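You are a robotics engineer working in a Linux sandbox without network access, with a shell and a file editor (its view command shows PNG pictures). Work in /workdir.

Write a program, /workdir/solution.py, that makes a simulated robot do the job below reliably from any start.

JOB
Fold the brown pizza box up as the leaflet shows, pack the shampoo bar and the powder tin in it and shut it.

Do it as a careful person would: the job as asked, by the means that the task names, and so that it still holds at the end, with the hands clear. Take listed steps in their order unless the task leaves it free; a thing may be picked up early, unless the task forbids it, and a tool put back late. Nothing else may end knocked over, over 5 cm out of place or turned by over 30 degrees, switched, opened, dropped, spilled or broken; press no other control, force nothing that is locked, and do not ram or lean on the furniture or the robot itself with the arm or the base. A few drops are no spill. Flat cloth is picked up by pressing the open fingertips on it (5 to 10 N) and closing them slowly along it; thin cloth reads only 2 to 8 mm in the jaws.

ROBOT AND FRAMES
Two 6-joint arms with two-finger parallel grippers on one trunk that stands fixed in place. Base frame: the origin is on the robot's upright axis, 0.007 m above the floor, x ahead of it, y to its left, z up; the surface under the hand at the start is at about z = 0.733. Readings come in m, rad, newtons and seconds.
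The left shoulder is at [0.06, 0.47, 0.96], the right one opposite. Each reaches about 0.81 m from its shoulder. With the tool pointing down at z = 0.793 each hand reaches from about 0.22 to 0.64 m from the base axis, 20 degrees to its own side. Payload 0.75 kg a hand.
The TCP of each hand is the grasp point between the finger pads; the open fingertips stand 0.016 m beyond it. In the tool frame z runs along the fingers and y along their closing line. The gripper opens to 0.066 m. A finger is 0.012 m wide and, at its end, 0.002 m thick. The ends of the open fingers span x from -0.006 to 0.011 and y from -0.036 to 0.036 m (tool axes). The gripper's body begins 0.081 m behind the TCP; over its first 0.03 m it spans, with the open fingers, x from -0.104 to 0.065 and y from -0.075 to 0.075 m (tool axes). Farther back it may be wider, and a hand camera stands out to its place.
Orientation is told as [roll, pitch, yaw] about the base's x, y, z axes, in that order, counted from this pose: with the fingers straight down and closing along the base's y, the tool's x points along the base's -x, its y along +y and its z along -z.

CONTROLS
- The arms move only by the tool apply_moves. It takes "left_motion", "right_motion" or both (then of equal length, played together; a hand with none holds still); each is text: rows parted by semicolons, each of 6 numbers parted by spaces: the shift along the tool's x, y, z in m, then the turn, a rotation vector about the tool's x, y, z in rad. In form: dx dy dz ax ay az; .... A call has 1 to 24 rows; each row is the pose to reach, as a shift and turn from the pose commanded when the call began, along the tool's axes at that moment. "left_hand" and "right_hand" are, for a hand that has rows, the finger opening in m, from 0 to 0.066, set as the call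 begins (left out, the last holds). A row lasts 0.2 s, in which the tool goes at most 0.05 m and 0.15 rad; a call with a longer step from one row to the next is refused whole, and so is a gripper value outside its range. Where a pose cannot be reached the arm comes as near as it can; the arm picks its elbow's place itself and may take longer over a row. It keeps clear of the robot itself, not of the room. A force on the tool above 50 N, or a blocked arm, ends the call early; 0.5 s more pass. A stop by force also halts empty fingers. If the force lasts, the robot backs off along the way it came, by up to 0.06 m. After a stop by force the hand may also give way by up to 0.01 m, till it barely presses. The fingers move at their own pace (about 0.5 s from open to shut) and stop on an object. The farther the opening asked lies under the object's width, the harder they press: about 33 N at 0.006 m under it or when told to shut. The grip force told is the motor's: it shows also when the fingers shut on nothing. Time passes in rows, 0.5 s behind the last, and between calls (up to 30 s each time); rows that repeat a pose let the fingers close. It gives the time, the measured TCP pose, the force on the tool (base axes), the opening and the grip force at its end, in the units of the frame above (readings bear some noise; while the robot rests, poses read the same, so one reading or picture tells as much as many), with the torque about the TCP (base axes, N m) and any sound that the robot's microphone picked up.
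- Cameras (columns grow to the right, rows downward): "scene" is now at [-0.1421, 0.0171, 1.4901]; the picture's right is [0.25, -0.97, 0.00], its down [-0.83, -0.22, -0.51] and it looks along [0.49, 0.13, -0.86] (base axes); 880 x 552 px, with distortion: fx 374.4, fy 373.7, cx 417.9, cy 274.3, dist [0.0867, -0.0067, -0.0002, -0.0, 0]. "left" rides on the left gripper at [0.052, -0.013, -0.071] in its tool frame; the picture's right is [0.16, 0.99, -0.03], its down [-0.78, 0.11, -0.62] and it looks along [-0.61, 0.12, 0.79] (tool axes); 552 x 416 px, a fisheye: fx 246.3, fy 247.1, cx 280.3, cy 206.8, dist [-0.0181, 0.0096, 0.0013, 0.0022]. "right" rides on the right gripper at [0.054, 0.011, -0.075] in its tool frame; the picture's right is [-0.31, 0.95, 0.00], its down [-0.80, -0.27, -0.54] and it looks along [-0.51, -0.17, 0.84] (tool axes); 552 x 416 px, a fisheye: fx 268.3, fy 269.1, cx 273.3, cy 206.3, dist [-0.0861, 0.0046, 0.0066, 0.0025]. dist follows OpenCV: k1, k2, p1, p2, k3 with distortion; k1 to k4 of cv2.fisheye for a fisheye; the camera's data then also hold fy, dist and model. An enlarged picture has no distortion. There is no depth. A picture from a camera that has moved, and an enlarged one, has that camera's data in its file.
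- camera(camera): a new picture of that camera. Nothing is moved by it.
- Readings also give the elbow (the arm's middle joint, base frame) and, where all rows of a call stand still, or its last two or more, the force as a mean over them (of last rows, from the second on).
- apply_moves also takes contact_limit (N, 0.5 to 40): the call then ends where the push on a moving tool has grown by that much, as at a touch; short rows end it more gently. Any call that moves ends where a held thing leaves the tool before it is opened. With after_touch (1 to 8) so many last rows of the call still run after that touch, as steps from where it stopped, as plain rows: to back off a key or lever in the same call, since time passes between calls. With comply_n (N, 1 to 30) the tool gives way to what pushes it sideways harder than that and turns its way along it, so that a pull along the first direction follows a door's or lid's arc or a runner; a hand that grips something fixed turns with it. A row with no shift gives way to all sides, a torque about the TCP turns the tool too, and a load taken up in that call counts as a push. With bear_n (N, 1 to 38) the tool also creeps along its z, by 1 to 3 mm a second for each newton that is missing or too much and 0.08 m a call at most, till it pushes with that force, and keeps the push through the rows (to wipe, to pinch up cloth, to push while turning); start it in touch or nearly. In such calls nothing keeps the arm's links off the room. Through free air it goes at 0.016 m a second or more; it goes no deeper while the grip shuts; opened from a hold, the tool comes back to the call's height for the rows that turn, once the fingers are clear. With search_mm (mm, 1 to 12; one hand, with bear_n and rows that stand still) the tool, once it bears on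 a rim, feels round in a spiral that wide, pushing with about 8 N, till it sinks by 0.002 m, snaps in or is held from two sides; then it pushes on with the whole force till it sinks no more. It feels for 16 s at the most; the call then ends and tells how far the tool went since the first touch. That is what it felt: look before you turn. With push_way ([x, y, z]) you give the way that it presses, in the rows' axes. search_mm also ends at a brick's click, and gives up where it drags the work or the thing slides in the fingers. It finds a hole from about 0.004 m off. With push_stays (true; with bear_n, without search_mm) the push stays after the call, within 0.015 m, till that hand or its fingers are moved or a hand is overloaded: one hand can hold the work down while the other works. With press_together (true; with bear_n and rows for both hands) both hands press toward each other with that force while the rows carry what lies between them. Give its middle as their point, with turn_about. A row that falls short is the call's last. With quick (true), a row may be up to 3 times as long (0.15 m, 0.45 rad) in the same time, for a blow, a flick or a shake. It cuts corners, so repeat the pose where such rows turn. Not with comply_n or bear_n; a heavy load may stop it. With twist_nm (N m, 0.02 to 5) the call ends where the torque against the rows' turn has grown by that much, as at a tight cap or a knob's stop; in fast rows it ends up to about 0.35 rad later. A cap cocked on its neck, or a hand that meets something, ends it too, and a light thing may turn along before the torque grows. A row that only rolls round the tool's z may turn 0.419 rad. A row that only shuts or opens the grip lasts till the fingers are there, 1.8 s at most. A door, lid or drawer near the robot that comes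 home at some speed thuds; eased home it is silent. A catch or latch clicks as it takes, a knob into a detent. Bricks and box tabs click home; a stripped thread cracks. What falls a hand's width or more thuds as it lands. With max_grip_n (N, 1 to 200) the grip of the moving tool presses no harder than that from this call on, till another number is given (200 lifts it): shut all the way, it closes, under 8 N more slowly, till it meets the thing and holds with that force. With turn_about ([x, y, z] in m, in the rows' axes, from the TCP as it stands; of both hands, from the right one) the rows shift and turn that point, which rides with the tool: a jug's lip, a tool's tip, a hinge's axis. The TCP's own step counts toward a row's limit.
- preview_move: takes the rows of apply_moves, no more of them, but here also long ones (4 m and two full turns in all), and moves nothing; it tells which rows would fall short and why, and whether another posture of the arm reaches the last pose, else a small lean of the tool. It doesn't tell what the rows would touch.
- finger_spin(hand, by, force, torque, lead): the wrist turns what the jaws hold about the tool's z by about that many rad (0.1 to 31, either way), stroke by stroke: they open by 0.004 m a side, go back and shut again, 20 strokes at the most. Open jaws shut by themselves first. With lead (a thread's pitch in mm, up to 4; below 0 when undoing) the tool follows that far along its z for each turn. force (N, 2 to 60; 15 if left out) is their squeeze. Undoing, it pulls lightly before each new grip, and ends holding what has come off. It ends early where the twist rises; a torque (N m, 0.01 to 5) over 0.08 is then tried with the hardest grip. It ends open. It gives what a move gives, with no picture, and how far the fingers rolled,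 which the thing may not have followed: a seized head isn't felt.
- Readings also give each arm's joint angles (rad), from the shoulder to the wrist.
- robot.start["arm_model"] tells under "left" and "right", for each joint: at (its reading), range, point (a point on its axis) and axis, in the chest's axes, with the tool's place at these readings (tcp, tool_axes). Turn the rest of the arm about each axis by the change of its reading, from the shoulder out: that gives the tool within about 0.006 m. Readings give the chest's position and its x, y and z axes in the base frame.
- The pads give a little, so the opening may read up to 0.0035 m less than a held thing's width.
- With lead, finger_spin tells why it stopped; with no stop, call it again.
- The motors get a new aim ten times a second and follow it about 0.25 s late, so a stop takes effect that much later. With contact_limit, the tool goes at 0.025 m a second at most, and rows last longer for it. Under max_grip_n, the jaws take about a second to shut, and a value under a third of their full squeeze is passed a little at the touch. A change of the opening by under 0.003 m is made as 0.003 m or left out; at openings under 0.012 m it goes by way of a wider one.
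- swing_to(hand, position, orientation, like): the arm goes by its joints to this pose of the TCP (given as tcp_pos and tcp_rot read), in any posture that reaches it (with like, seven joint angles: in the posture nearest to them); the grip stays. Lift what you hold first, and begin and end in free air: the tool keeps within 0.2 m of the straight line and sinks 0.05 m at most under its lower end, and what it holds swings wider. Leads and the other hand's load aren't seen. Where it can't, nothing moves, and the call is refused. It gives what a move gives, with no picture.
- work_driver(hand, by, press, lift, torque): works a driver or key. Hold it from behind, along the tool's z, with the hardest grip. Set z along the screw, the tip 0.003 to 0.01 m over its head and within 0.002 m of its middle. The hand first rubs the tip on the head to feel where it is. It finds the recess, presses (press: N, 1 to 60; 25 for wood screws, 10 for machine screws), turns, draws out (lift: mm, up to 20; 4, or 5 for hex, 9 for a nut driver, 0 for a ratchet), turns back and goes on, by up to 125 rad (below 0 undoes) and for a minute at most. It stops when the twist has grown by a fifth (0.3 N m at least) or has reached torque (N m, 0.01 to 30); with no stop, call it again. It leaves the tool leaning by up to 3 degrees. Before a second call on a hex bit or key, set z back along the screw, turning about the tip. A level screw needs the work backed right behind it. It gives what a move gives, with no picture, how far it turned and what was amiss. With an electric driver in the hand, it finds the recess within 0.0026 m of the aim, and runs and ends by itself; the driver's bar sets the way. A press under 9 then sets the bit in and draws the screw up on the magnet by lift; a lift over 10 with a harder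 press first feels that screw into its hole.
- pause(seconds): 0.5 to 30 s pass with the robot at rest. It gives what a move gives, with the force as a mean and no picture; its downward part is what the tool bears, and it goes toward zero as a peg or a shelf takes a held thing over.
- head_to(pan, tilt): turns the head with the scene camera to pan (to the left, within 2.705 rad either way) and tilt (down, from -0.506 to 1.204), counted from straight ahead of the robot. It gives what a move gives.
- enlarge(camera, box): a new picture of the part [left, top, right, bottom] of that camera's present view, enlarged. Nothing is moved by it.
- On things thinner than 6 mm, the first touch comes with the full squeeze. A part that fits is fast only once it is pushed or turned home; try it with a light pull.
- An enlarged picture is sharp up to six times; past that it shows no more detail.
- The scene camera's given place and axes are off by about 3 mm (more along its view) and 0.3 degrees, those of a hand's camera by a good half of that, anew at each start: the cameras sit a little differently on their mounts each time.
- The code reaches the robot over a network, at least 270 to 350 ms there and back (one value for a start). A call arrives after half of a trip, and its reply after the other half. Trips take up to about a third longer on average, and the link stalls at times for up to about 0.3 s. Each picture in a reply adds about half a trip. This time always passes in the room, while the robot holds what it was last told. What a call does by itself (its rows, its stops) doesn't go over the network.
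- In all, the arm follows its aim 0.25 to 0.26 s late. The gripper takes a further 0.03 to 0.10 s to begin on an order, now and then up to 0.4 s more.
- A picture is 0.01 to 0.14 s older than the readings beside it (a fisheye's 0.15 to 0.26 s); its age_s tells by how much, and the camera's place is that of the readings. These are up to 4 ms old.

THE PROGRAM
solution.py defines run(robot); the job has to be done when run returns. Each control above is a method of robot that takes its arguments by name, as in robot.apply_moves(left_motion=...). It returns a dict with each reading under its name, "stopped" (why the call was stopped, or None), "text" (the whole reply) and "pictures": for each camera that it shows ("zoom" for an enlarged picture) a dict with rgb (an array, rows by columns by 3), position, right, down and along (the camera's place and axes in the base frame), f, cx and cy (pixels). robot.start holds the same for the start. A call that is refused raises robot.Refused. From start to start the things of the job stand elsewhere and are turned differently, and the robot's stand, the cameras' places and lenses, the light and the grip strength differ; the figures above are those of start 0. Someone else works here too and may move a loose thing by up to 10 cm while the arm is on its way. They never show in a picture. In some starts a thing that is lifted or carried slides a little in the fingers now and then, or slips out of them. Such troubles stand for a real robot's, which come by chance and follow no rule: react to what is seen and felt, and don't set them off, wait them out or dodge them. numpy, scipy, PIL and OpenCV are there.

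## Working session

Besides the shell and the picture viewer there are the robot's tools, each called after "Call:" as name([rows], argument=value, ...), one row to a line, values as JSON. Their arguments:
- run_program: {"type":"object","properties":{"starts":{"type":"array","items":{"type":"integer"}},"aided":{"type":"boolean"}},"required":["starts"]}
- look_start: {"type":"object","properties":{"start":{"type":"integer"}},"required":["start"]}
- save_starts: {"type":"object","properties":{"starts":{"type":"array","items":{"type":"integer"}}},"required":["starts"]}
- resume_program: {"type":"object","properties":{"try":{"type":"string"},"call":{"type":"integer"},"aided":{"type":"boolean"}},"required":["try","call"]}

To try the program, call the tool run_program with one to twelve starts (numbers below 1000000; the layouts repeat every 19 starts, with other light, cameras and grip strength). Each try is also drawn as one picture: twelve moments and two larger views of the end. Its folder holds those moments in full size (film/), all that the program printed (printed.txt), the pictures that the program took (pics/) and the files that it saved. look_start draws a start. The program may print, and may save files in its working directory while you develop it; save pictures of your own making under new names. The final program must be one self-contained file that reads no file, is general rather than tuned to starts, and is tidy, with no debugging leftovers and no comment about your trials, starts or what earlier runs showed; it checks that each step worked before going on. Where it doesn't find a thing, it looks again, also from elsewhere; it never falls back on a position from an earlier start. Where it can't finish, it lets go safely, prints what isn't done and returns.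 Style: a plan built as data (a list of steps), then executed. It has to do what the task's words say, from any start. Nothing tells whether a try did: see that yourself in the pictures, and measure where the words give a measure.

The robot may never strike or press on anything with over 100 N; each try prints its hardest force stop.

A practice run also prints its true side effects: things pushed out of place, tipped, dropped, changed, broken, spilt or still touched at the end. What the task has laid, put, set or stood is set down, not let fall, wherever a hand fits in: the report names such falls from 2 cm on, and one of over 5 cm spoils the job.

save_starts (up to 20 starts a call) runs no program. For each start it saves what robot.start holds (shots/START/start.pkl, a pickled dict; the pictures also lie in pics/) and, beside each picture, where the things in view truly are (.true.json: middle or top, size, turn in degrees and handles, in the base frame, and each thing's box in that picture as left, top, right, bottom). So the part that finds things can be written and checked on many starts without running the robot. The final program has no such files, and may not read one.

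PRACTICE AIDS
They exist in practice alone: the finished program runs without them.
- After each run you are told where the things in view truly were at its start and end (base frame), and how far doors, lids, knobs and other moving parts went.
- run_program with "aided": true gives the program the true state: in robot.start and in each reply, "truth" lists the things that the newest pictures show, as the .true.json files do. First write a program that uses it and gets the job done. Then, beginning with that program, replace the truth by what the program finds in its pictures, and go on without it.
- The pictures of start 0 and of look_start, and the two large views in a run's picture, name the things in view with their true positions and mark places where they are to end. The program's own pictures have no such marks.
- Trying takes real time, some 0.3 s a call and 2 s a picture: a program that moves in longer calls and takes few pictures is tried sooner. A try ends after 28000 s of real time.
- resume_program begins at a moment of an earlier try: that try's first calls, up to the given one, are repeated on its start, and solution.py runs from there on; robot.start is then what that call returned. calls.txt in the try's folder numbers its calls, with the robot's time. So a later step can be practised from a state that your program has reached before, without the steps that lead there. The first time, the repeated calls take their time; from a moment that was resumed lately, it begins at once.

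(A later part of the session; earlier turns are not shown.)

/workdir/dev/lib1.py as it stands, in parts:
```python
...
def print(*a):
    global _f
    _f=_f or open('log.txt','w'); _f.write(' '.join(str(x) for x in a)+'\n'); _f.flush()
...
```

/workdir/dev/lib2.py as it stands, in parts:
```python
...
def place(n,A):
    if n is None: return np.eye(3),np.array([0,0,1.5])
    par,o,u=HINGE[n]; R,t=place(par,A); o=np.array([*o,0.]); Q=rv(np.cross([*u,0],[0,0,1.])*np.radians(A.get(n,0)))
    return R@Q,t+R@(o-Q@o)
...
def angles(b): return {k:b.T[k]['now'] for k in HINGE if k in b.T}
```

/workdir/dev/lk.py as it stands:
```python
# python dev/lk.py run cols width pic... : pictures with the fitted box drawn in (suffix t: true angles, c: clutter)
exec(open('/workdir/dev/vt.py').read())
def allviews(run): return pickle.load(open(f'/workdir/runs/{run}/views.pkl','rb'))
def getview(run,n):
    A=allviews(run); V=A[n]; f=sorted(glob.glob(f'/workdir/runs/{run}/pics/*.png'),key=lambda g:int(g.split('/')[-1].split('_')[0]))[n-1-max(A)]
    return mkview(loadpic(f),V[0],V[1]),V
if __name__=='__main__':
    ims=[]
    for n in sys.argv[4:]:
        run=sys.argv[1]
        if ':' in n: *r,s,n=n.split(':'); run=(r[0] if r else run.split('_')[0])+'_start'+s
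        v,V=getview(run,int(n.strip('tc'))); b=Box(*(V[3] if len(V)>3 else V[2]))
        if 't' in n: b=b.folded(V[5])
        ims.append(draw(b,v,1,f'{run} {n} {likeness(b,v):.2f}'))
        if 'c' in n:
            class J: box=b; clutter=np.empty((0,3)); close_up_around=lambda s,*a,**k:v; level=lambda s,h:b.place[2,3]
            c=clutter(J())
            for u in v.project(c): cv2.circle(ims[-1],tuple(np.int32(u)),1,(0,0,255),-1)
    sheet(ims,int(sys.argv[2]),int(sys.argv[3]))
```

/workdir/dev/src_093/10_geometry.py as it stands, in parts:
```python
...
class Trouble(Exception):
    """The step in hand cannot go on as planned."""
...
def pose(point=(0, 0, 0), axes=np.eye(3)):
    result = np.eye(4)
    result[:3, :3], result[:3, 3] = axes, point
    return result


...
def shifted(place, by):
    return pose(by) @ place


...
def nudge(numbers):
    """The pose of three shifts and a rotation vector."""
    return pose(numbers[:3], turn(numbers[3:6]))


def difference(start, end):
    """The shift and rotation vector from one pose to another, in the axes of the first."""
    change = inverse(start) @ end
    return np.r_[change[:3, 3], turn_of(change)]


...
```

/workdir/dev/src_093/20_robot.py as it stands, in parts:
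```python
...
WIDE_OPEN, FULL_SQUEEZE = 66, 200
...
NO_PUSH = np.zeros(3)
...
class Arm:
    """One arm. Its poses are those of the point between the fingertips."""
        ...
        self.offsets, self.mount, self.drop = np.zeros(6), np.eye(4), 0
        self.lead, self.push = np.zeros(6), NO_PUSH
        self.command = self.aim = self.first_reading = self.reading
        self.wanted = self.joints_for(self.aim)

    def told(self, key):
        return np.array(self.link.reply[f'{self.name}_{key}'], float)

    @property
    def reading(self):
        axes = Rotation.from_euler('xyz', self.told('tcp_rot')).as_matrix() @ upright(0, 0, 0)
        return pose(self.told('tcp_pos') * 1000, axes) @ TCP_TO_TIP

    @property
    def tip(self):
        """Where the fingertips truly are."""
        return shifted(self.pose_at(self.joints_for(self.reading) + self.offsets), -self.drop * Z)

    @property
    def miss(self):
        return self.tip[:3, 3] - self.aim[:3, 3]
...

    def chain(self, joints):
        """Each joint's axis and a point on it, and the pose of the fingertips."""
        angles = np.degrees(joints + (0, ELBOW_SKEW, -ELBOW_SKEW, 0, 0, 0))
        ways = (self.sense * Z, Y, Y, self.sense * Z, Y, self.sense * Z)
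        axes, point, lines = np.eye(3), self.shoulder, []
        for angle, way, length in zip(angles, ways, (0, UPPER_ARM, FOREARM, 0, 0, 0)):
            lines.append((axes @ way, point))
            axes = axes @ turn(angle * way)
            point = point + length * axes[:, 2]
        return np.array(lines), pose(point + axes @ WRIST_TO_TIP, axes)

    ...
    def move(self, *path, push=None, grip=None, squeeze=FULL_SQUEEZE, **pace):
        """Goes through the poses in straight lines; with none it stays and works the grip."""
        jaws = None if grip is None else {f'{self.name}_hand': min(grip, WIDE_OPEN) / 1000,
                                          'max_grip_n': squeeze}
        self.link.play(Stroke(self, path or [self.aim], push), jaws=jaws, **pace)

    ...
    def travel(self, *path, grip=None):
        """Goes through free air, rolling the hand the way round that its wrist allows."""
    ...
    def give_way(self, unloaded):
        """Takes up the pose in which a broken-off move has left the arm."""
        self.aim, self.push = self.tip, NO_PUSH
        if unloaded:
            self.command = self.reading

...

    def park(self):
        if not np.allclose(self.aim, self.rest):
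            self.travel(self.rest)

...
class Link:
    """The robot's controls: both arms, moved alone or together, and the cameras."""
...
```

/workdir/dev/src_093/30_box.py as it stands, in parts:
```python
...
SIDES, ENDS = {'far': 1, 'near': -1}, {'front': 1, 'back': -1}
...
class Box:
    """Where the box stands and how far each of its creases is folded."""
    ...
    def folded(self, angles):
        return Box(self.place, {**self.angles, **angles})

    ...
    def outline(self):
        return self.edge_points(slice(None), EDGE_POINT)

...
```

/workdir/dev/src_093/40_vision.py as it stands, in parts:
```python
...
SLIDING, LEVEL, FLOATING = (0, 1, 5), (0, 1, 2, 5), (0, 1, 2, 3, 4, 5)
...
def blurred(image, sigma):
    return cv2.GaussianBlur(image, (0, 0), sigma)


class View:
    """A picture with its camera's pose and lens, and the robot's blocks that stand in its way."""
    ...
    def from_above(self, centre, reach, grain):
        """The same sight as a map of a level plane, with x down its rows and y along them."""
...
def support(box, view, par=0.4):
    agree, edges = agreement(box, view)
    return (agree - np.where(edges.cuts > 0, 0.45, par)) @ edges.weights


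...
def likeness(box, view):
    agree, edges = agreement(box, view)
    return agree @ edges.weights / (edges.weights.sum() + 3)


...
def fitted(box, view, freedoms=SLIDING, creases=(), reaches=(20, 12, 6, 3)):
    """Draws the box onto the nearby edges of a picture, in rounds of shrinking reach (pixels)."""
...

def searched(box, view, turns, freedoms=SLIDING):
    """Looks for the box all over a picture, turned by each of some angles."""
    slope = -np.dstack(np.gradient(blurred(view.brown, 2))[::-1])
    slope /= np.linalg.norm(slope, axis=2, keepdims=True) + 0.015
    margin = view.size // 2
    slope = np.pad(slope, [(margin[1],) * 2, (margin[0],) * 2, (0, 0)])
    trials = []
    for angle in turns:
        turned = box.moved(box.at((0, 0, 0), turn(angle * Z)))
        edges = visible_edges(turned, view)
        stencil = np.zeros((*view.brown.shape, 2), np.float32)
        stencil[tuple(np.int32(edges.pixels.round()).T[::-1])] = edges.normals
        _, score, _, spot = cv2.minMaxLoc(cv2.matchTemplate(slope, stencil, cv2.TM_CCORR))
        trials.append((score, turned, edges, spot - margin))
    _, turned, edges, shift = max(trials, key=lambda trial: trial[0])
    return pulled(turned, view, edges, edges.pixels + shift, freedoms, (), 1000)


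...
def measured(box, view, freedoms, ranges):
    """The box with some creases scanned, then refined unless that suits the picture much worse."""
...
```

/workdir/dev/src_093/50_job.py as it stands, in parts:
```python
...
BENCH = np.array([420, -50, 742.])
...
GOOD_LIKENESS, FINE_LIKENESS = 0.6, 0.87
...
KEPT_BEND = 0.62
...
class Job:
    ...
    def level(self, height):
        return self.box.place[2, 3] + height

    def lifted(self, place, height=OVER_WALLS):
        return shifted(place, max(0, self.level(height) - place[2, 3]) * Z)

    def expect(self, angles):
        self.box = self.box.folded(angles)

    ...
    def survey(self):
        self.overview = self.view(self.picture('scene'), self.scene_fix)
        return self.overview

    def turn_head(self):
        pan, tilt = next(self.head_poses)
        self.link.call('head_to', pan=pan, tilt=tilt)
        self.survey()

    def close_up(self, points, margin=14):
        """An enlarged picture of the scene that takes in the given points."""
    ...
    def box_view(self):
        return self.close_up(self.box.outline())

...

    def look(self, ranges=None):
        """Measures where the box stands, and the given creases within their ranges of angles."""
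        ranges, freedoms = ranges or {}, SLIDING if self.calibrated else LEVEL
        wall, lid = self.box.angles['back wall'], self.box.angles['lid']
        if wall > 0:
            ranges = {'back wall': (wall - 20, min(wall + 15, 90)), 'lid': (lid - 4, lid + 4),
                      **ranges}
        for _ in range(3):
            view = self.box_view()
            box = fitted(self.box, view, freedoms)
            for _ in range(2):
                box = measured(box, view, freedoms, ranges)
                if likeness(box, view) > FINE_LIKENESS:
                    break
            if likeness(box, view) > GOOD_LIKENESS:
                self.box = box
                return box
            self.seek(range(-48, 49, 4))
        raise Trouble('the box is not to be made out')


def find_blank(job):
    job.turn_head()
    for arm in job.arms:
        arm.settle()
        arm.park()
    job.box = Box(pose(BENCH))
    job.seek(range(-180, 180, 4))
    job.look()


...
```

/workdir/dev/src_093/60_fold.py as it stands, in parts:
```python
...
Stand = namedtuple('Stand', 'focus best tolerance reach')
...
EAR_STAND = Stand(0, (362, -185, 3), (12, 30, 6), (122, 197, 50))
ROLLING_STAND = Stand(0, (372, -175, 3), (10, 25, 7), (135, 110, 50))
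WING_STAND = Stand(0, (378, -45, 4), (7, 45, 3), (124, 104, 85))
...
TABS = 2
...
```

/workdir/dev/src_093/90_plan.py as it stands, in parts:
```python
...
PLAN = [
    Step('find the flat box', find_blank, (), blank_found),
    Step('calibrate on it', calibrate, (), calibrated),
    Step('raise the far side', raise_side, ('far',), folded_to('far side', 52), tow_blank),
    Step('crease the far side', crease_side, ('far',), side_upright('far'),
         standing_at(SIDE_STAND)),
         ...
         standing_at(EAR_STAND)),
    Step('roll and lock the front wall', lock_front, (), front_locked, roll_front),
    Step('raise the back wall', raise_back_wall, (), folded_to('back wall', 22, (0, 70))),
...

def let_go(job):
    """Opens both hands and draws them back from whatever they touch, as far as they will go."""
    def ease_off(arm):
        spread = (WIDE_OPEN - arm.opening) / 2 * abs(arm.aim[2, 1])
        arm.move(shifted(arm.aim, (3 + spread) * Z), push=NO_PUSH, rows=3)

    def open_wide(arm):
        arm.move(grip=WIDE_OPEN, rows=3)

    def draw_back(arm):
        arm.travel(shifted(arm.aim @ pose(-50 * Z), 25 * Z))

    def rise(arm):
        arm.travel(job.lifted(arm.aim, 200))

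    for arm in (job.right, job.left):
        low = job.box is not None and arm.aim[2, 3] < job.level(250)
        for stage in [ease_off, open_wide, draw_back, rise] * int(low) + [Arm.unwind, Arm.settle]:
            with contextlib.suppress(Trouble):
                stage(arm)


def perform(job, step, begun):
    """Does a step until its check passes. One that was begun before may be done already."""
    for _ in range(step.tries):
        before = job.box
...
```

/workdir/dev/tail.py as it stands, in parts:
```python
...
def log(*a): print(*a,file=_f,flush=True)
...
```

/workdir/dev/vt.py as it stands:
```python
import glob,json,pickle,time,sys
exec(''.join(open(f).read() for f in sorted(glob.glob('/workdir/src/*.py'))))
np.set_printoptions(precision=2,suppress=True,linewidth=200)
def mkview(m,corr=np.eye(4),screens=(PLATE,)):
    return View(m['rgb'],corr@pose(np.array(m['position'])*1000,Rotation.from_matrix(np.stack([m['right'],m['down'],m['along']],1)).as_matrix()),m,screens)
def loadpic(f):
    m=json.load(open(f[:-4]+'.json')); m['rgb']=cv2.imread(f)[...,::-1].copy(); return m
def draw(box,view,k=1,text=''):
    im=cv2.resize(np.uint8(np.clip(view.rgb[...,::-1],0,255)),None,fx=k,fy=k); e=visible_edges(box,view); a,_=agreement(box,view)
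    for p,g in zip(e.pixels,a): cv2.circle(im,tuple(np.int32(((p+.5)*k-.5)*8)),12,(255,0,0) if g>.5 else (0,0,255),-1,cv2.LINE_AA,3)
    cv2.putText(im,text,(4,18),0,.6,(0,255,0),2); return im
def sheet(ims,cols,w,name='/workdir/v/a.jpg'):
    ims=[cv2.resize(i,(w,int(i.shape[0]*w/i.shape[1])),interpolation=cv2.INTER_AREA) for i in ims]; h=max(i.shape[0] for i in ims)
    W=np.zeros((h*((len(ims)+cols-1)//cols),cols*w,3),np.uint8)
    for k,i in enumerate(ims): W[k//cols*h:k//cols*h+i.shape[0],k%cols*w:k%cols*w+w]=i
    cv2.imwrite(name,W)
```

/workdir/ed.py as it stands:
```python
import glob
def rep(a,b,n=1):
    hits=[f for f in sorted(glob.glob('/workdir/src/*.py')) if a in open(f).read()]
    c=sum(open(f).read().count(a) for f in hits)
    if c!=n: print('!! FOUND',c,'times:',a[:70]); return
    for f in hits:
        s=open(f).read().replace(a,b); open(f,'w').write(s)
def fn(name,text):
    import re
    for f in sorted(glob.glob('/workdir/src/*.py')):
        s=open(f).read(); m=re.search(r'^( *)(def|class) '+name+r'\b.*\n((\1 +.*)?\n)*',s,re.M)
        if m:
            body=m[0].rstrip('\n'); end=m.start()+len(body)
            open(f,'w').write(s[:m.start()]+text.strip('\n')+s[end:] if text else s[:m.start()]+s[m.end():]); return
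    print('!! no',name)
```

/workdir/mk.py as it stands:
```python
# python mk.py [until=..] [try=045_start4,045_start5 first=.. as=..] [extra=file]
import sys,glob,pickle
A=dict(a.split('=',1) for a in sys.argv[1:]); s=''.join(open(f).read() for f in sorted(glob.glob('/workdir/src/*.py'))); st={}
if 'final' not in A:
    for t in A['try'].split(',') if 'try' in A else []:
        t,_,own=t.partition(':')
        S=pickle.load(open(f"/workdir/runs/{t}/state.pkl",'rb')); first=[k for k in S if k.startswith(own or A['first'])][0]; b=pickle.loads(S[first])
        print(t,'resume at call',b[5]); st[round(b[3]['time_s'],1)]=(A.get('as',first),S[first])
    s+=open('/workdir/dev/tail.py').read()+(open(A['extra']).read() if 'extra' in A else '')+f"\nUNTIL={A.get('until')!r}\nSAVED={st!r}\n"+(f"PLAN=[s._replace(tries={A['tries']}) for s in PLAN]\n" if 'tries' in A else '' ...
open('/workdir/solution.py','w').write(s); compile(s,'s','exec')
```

```bash
cd /workdir && cat > dev/e33.py <<'E'
import sys; sys.path.insert(0,'/workdir')
from ed import *
rep('''def searched(box, view, turns, freedoms=SLIDING):
    """Looks for the box all over a picture, turned by each of some angles."""''','''def searched(box, view, turns, freedoms=SLIDING, reach=np.inf):
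    """Looks for the box turned by each of some angles and shifted within a reach (pixels)."""''')
rep("    margin = view.size // 2\n","    margin = np.int32(np.minimum(view.size // 2, reach))\n")
fn('seek','''
    def seek(self, swivel, shift):
        """Finds the box roughly, turned and shifted by up to so much from where it last was."""
        middle, grain = np.r_[BENCH[:2], self.box.place[2, 3]], 4
        box, plan = self.box, self.survey().from_above(middle, (400, 800), grain)
        for turns in (range(-swivel, swivel + 1, 4), (-2, 0, 2)):
            box = searched(box, plan, turns, reach=shift / grain)
        return fitted(box, self.overview, reaches=(5, 3, 2))

    def examine(self, guess, ranges):
        """A guess of the box, fitted to a close view of it, and how well it then suits that."""
        view, freedoms = self.close_up(guess.outline()), SLIDING if self.calibrated else LEVEL
        box = fitted(guess, view, freedoms)
        for _ in range(2):
            box = measured(box, view, freedoms, ranges)
            if likeness(box, view) > FINE_LIKENESS:
                break
        return box, likeness(box, view)
''')
fn('look','''
    def look(self, ranges=None):
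        """Measures where the box stands, and the given creases within their ranges of angles.

        The worse it suits the picture, the farther around it is searched for.
        """
        ranges, wall, lid = ranges or {}, self.box.angles['back wall'], self.box.angles['lid']
        if wall > 0:
            ranges = {'back wall': (wall - 20, min(wall + 15, 90)), 'lid': (lid - 4, lid + 4),
                      **ranges}
        box, score = self.examine(self.box, ranges)
        for enough, swivel, shift in ((0.82, 16, 48), (0.72, 60, 160), (GOOD_LIKENESS, 88, 800)):
            if score < enough:
                rival, rival_score = self.examine(self.seek(swivel, shift), ranges)
                if rival_score > score + 0.04:
                    box, score = rival, rival_score
        if score < GOOD_LIKENESS:
            if all(arm.parked for arm in self.arms):
                self.turn_head()
            raise Trouble('the box is not to be made out')
        self.box = box
        return box
''')
rep('''    job.seek(range(-180, 180, 4))
''','''    job.box = job.seek(180, 800)
''')
rep('''    def park(self):
        if not np.allclose(self.aim, self.rest):
''','''    def park(self):
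        if not self.parked:
''')
rep('''    def chain(self, joints):''','''    @property
    def parked(self):
        return np.allclose(self.aim, self.rest)

    def chain(self, joints):''')
rep("Stand(0, (372, -175, 3)","Stand(0, (372, -188, 3)")
fn('front_locked','''
def front_angles(wall, roll, sides):
    return {'front wall': wall, 'roll': roll,
            **{f'{side} {part}': sides for side in SIDES for part in ('side', 'front ear')}}


def front_locked(job):
    """A check that both tabs have clicked and that the front wall stays upright by itself."""
    shut = front_angles(90, 90, 89)
    sprung = front_angles(KEPT_BEND * 90, KEPT_BEND * job.bends.get('roll', 3), 79)
    if job.link.clicks < TABS:
        job.expect(sprung)
        job.look({'front wall': (15, 92), 'roll': (0, 90)})
        return False
    job.expect(shut)
    seen, view = job.look({'front wall': (15, 92), 'roll': (50, 90)}), job.box_view()
    holds = seen.angles['front wall'] > 73 or support(seen.folded(shut), view) > support(seen, view)
    job.expect(shut if holds else sprung)
    job.link.clicks *= holds
    return holds
''')
fn('let_go','''
def let_go(job):
    """Both hands release what they hold and draw back from it, as far as they will go."""
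    def widening(arm):
        return min(36, WIDE_OPEN - arm.opening) if arm.opening > 0.6 else 0

    def ease_off(arm):
        spread = widening(arm) / 2 * abs(arm.aim[2, 1])
        arm.move(shifted(arm.aim, (3 + spread) * Z), push=NO_PUSH, rows=3)

    def release(arm):
        arm.move(grip=max(0, arm.opening + widening(arm)), rows=3)

    def draw_back(arm):
        arm.travel(shifted(arm.aim @ pose(-50 * Z), 25 * Z))

    def rise(arm):
        arm.travel(job.lifted(arm.aim, 200))

    for arm in (job.right, job.left):
        low = job.box is not None and arm.aim[2, 3] < job.level(250)
        for stage in [ease_off, release, draw_back, rise] * int(low) + [Arm.unwind, Arm.settle]:
            with contextlib.suppress(Trouble):
                stage(arm)
''')
E
python dev/e33.py && python mk.py && grep -h "^S.*raise the back wall |\|^S.*see that\|^S.*crease the lid" runs/094_start11[036]/log.txt | cut -c1-200; nproc
```

```text
S438 t854 raise the back wall | [ 381. -174.  733.] 179.0 top=94 fs=90 ns=90 ffe=90 nfe=90 fbe=80 nbe=80 fw=89 roll=90
S607 t1207 see that the front wall holds | [374. -47. 735.] -177.0 top=94 fs=90 ns=90 ffe=90 nfe=90 fbe=84 nbe=84 fw=89 roll=90 bw=18 lid=2 fwi=90 nwi=91 flap=60
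S663 t1308 crease the lid | [372. -46. 733.] -177.0 top=94 fs=90 ns=90 ffe=90 nfe=90 fbe=84 nbe=84 fw=89 roll=90 bw=28 lid=2 fwi=90 nwi=91 flap=60
S440 t852 raise the back wall | [ 370. -172.  734.] 179.0 top=92 fs=90 ns=90 ffe=90 nfe=90 fbe=81 nbe=80 fw=89 roll=90
S609 t1209 see that the front wall holds | [373. -49. 734.] -177.0 top=92 fs=89 ns=89 ffe=90 nfe=90 fbe=83 nbe=83 fw=89 roll=90 bw=21 lid=7 fwi=96 nwi=92 flap=60
S664 t1307 crease the lid | [373. -49. 734.] -177.0 top=92 fs=89 ns=89 ffe=90 nfe=90 fbe=83 nbe=83 fw=89 roll=90 bw=26 lid=7 fwi=96 nwi=92 flap=60
S426 t865 raise the back wall | [ 375. -164.  741.] 179.0 top=94 fs=90 ns=90 ffe=90 nfe=90 fbe=80 nbe=80 fw=89 roll=90
S586 t1210 see that the front wall holds | [370. -45. 741.] -177.0 top=95 fs=90 ns=90 ffe=90 nfe=90 fbe=85 nbe=85 fw=90 roll=90 bw=18 lid=5 fwi=92 nwi=92 flap=60
S642 t1312 crease the lid | [368. -48. 741.] -177.0 top=95 fs=90 ns=90 ffe=90 nfe=90 fbe=85 nbe=85 fw=89 roll=90 bw=31 lid=4 fwi=92 nwi=92 flap=60
2
```

```bash
cd /workdir && cat > dev/pl.py <<'E'
# perturbed looks replay: python dev/pl.py run seed every
__name__='x'
exec(open('/workdir/dev/lk.py').read())
rng=np.random.default_rng(int(sys.argv[2]))
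class J(Job):
    def __init__(s,v,box): s.v,s.box,s.calibrated,s.arms=v,box,True,[]; s.n=0
    def turn_head(s): pass
    def close_up(s,*a): s.n+=1; return s.v
    def survey(s):
        k=374/s.v.lens['f']; im=cv2.resize(s.v.rgb,None,fx=k,fy=k,interpolation=cv2.INTER_AREA)
        s.overview=View(blurred(im,.6),s.v.place,{'f':374,'cx':(s.v.lens['cx']+.5)*k-.5,'cy':(s.v.lens['cy']+.5)*k-.5},s.v.screens); return s.overview
tot=bad=old=0
for run in sys.argv[1].split(','):
    A=allviews(run); N=[n for n in A if len(A[n])>3 and n>22]
    for n in N[int(rng.integers(int(sys.argv[3])))::int(sys.argv[3])]:
        v,V=getview(run,n); t=Box(*V[3]); d=np.r_[rng.uniform(-22,22,2),0,0,0,rng.uniform(-10,10)]
        j=J(v,Box(t.place@nudge(d),V[2][1])); tot+=1
        try: b=j.look(V[4])
        except Trouble: print(run,n,'lost',d[[0,1,5]]); bad+=1; continue
        e=difference(t.place,b.place)[[0,1,5]]; old+=j.n>1
        if np.abs(e).max()>2: bad+=1; print(run,n,d[[0,1,5]].round(),e.round(1),f'{likeness(b,v):.2f}/{likeness(t,v):.2f}',j.n)
print(tot,'looks',old,'searched',bad,'bad')
E
time (python dev/pl.py 094_start110,094_start113,092_start42 1 2 > /tmp/a1 & python dev/pl.py 094_start116,092_start55,092_start77 2 2 > /tmp/a2; wait; cat /tmp/a1 /tmp/a2)
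```

```text
094_start110 120 [12. 13.  5.] [0.1 2.3 0.4] 0.89/0.86 1
094_start113 112 lost [-4.98 -7.08  7.49]
094_start113 121 [  5. -21.   6.] [-0.  -3.4 -0.2] 0.79/0.80 2
150 looks 25 searched 3 bad
092_start77 176 [15.  7. -8.] [-0.   8.1  0. ] 0.92/0.89 1
154 looks 20 searched 1 bad
real	1m34.486s
user	3m2.285s
sys	0m0.589s
```

```bash
cd /workdir && grep -h "pic112 \|pic121 " -B2 runs/094_start113/log.txt | cut -c1-170; grep -h "pic176 " -B1 runs/092_start77/log.txt | cut -c1-170; python dev/lk.py 094_start113 3 520 112 121 092:77:176
```

```text
m578 raise_back_wall:3/take_wall:3 r [-1.7 72.6 61.3] e[-1.7 -0.4 -6.7] r[-0.9 0.2 0.1] w49.9 F[-6 -9 2]
m579 raise_back_wall:3/take_wall:3 r [-1.5 74.2 65.6] e[-1.5 1.2 -2.4] r[-0.5 0.2 0.2] w49.9 F[-5 -9 1]
L580 pic112 err[0.6 5.9 0.4]  like 0.83 cpu0.1
--
L617 pic119 err[0.1 6.  0.5] fw 90/89 roll 90/90 like 0.79 cpu2.0
S618 t1226 pack the bar | [373. -49. 734.] -177.0 top=92 fs=89 ns=89 ffe=90 nfe=90 fbe=83 nbe=83 fw=89 roll=90 bw=26 lid=7 fwi=96 nwi=92 flap=60
L619 pic121 err[0.1 5.7 0.4]  like 0.80 cpu0.8
m793 press_lid:9/clear_view:5 r [-19.6 -318.1 275.8] e[-2.2 -2.3 1.1] r[0.7 -0.8 0.1] w59.7 F[0 0 -4]
L795 pic176 err[ 1.8 -1.6  0.3] lid 91/94 bw 92/88 flap 67/85 like 0.89 cpu1.2
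```

View /workdir/v/a.jpg

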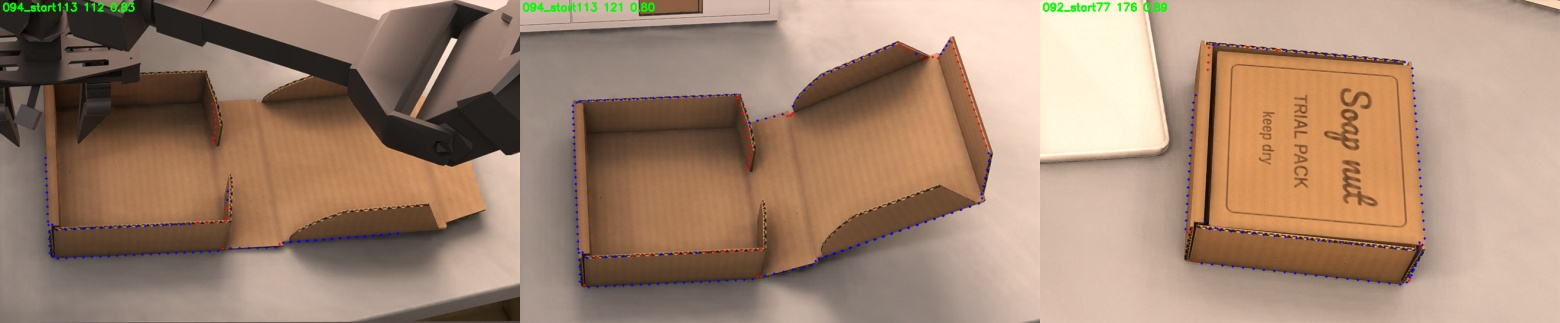

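```bash
cd /workdir && cat > dev/x_chaos.py <<'E'

_play=Link.play; CH={'left':None,'steps':None}
def before(job,step):
    if CH['steps'] is None:
        CH['rng']=np.random.default_rng(int(job.link.robot.start['pictures']['scene']['rgb'].sum()))
        names=[s.name for s in PLAN[2:] if not s.name.startswith('see')]
        w=np.array([4 if n.startswith(('roll','shut')) else 2 if n.startswith(('raise the front','raise the back','crease the lid')) else .5 if 'ear' in n.split() else 1 for n in names])
        CH['steps']=set(CH['rng'].choice(names,5,replace=False,p=w/w.sum()))
    CH['left']=None
    if step.name in CH['steps']:
        CH['steps'].discard(step.name); n=step.name
        most=48 if n.startswith('roll') else 40 if n.endswith('side') and n.startswith('raise') else 24 if n.startswith('crease') and 'lid' not in n else 20 if n.startswith(('shut','raise the front')) else 6 if 'lid' in n else 10 if 'back wall' in n else 13
        CH['left']=int(CH['rng'].integers(3,most+1))
def play(s,*strokes,**k):
    _play(s,*strokes,**k)
    if CH['left'] is not None:
        CH['left']-=1
        if CH['left']==0:
            CH['left']=None; log('X chaos')
            for st in strokes: st.arm.give_way(unloaded=True)
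            raise Trouble('X')
Link.play=play
E
python mk.py extra=dev/x_chaos.py; grep "^S" runs/094_start110/log.txt | cut -d'|' -f1 | tr '\n' ';'
```

```text
S0 t0 find the flat box ;S8 t12 calibrate on it ;S65 t149 raise the far side ;S149 t309 crease the far side ;S184 t365 raise the near side ;S243 t476 crease the near side ;S279 t533 fold the far front ear in ;S312 t604 fold the far back ear in ;S326 t634 fold the near front ear in ;S347 t678 fold the near back ear in ;S361 t709 raise the front wall ;S383 t753 roll and lock the front wall ;S438 t854 raise the back wall ;S451 t887 fold the near wing ;S481 t954 fold the far wing ;S517 t1034 crease the far wing ;S543 t1076 crease the near wing ;S569 t1115 raise the back wall anew ;S588 t1165 fold the flap ;S607 t1207 see that the front wall holds ;S616 t1225 pack the bar ;S640 t1265 pack the tin ;S663 t1308 crease the lid ;S678 t1349 shut the lid ;S707 t1426 end ;
```

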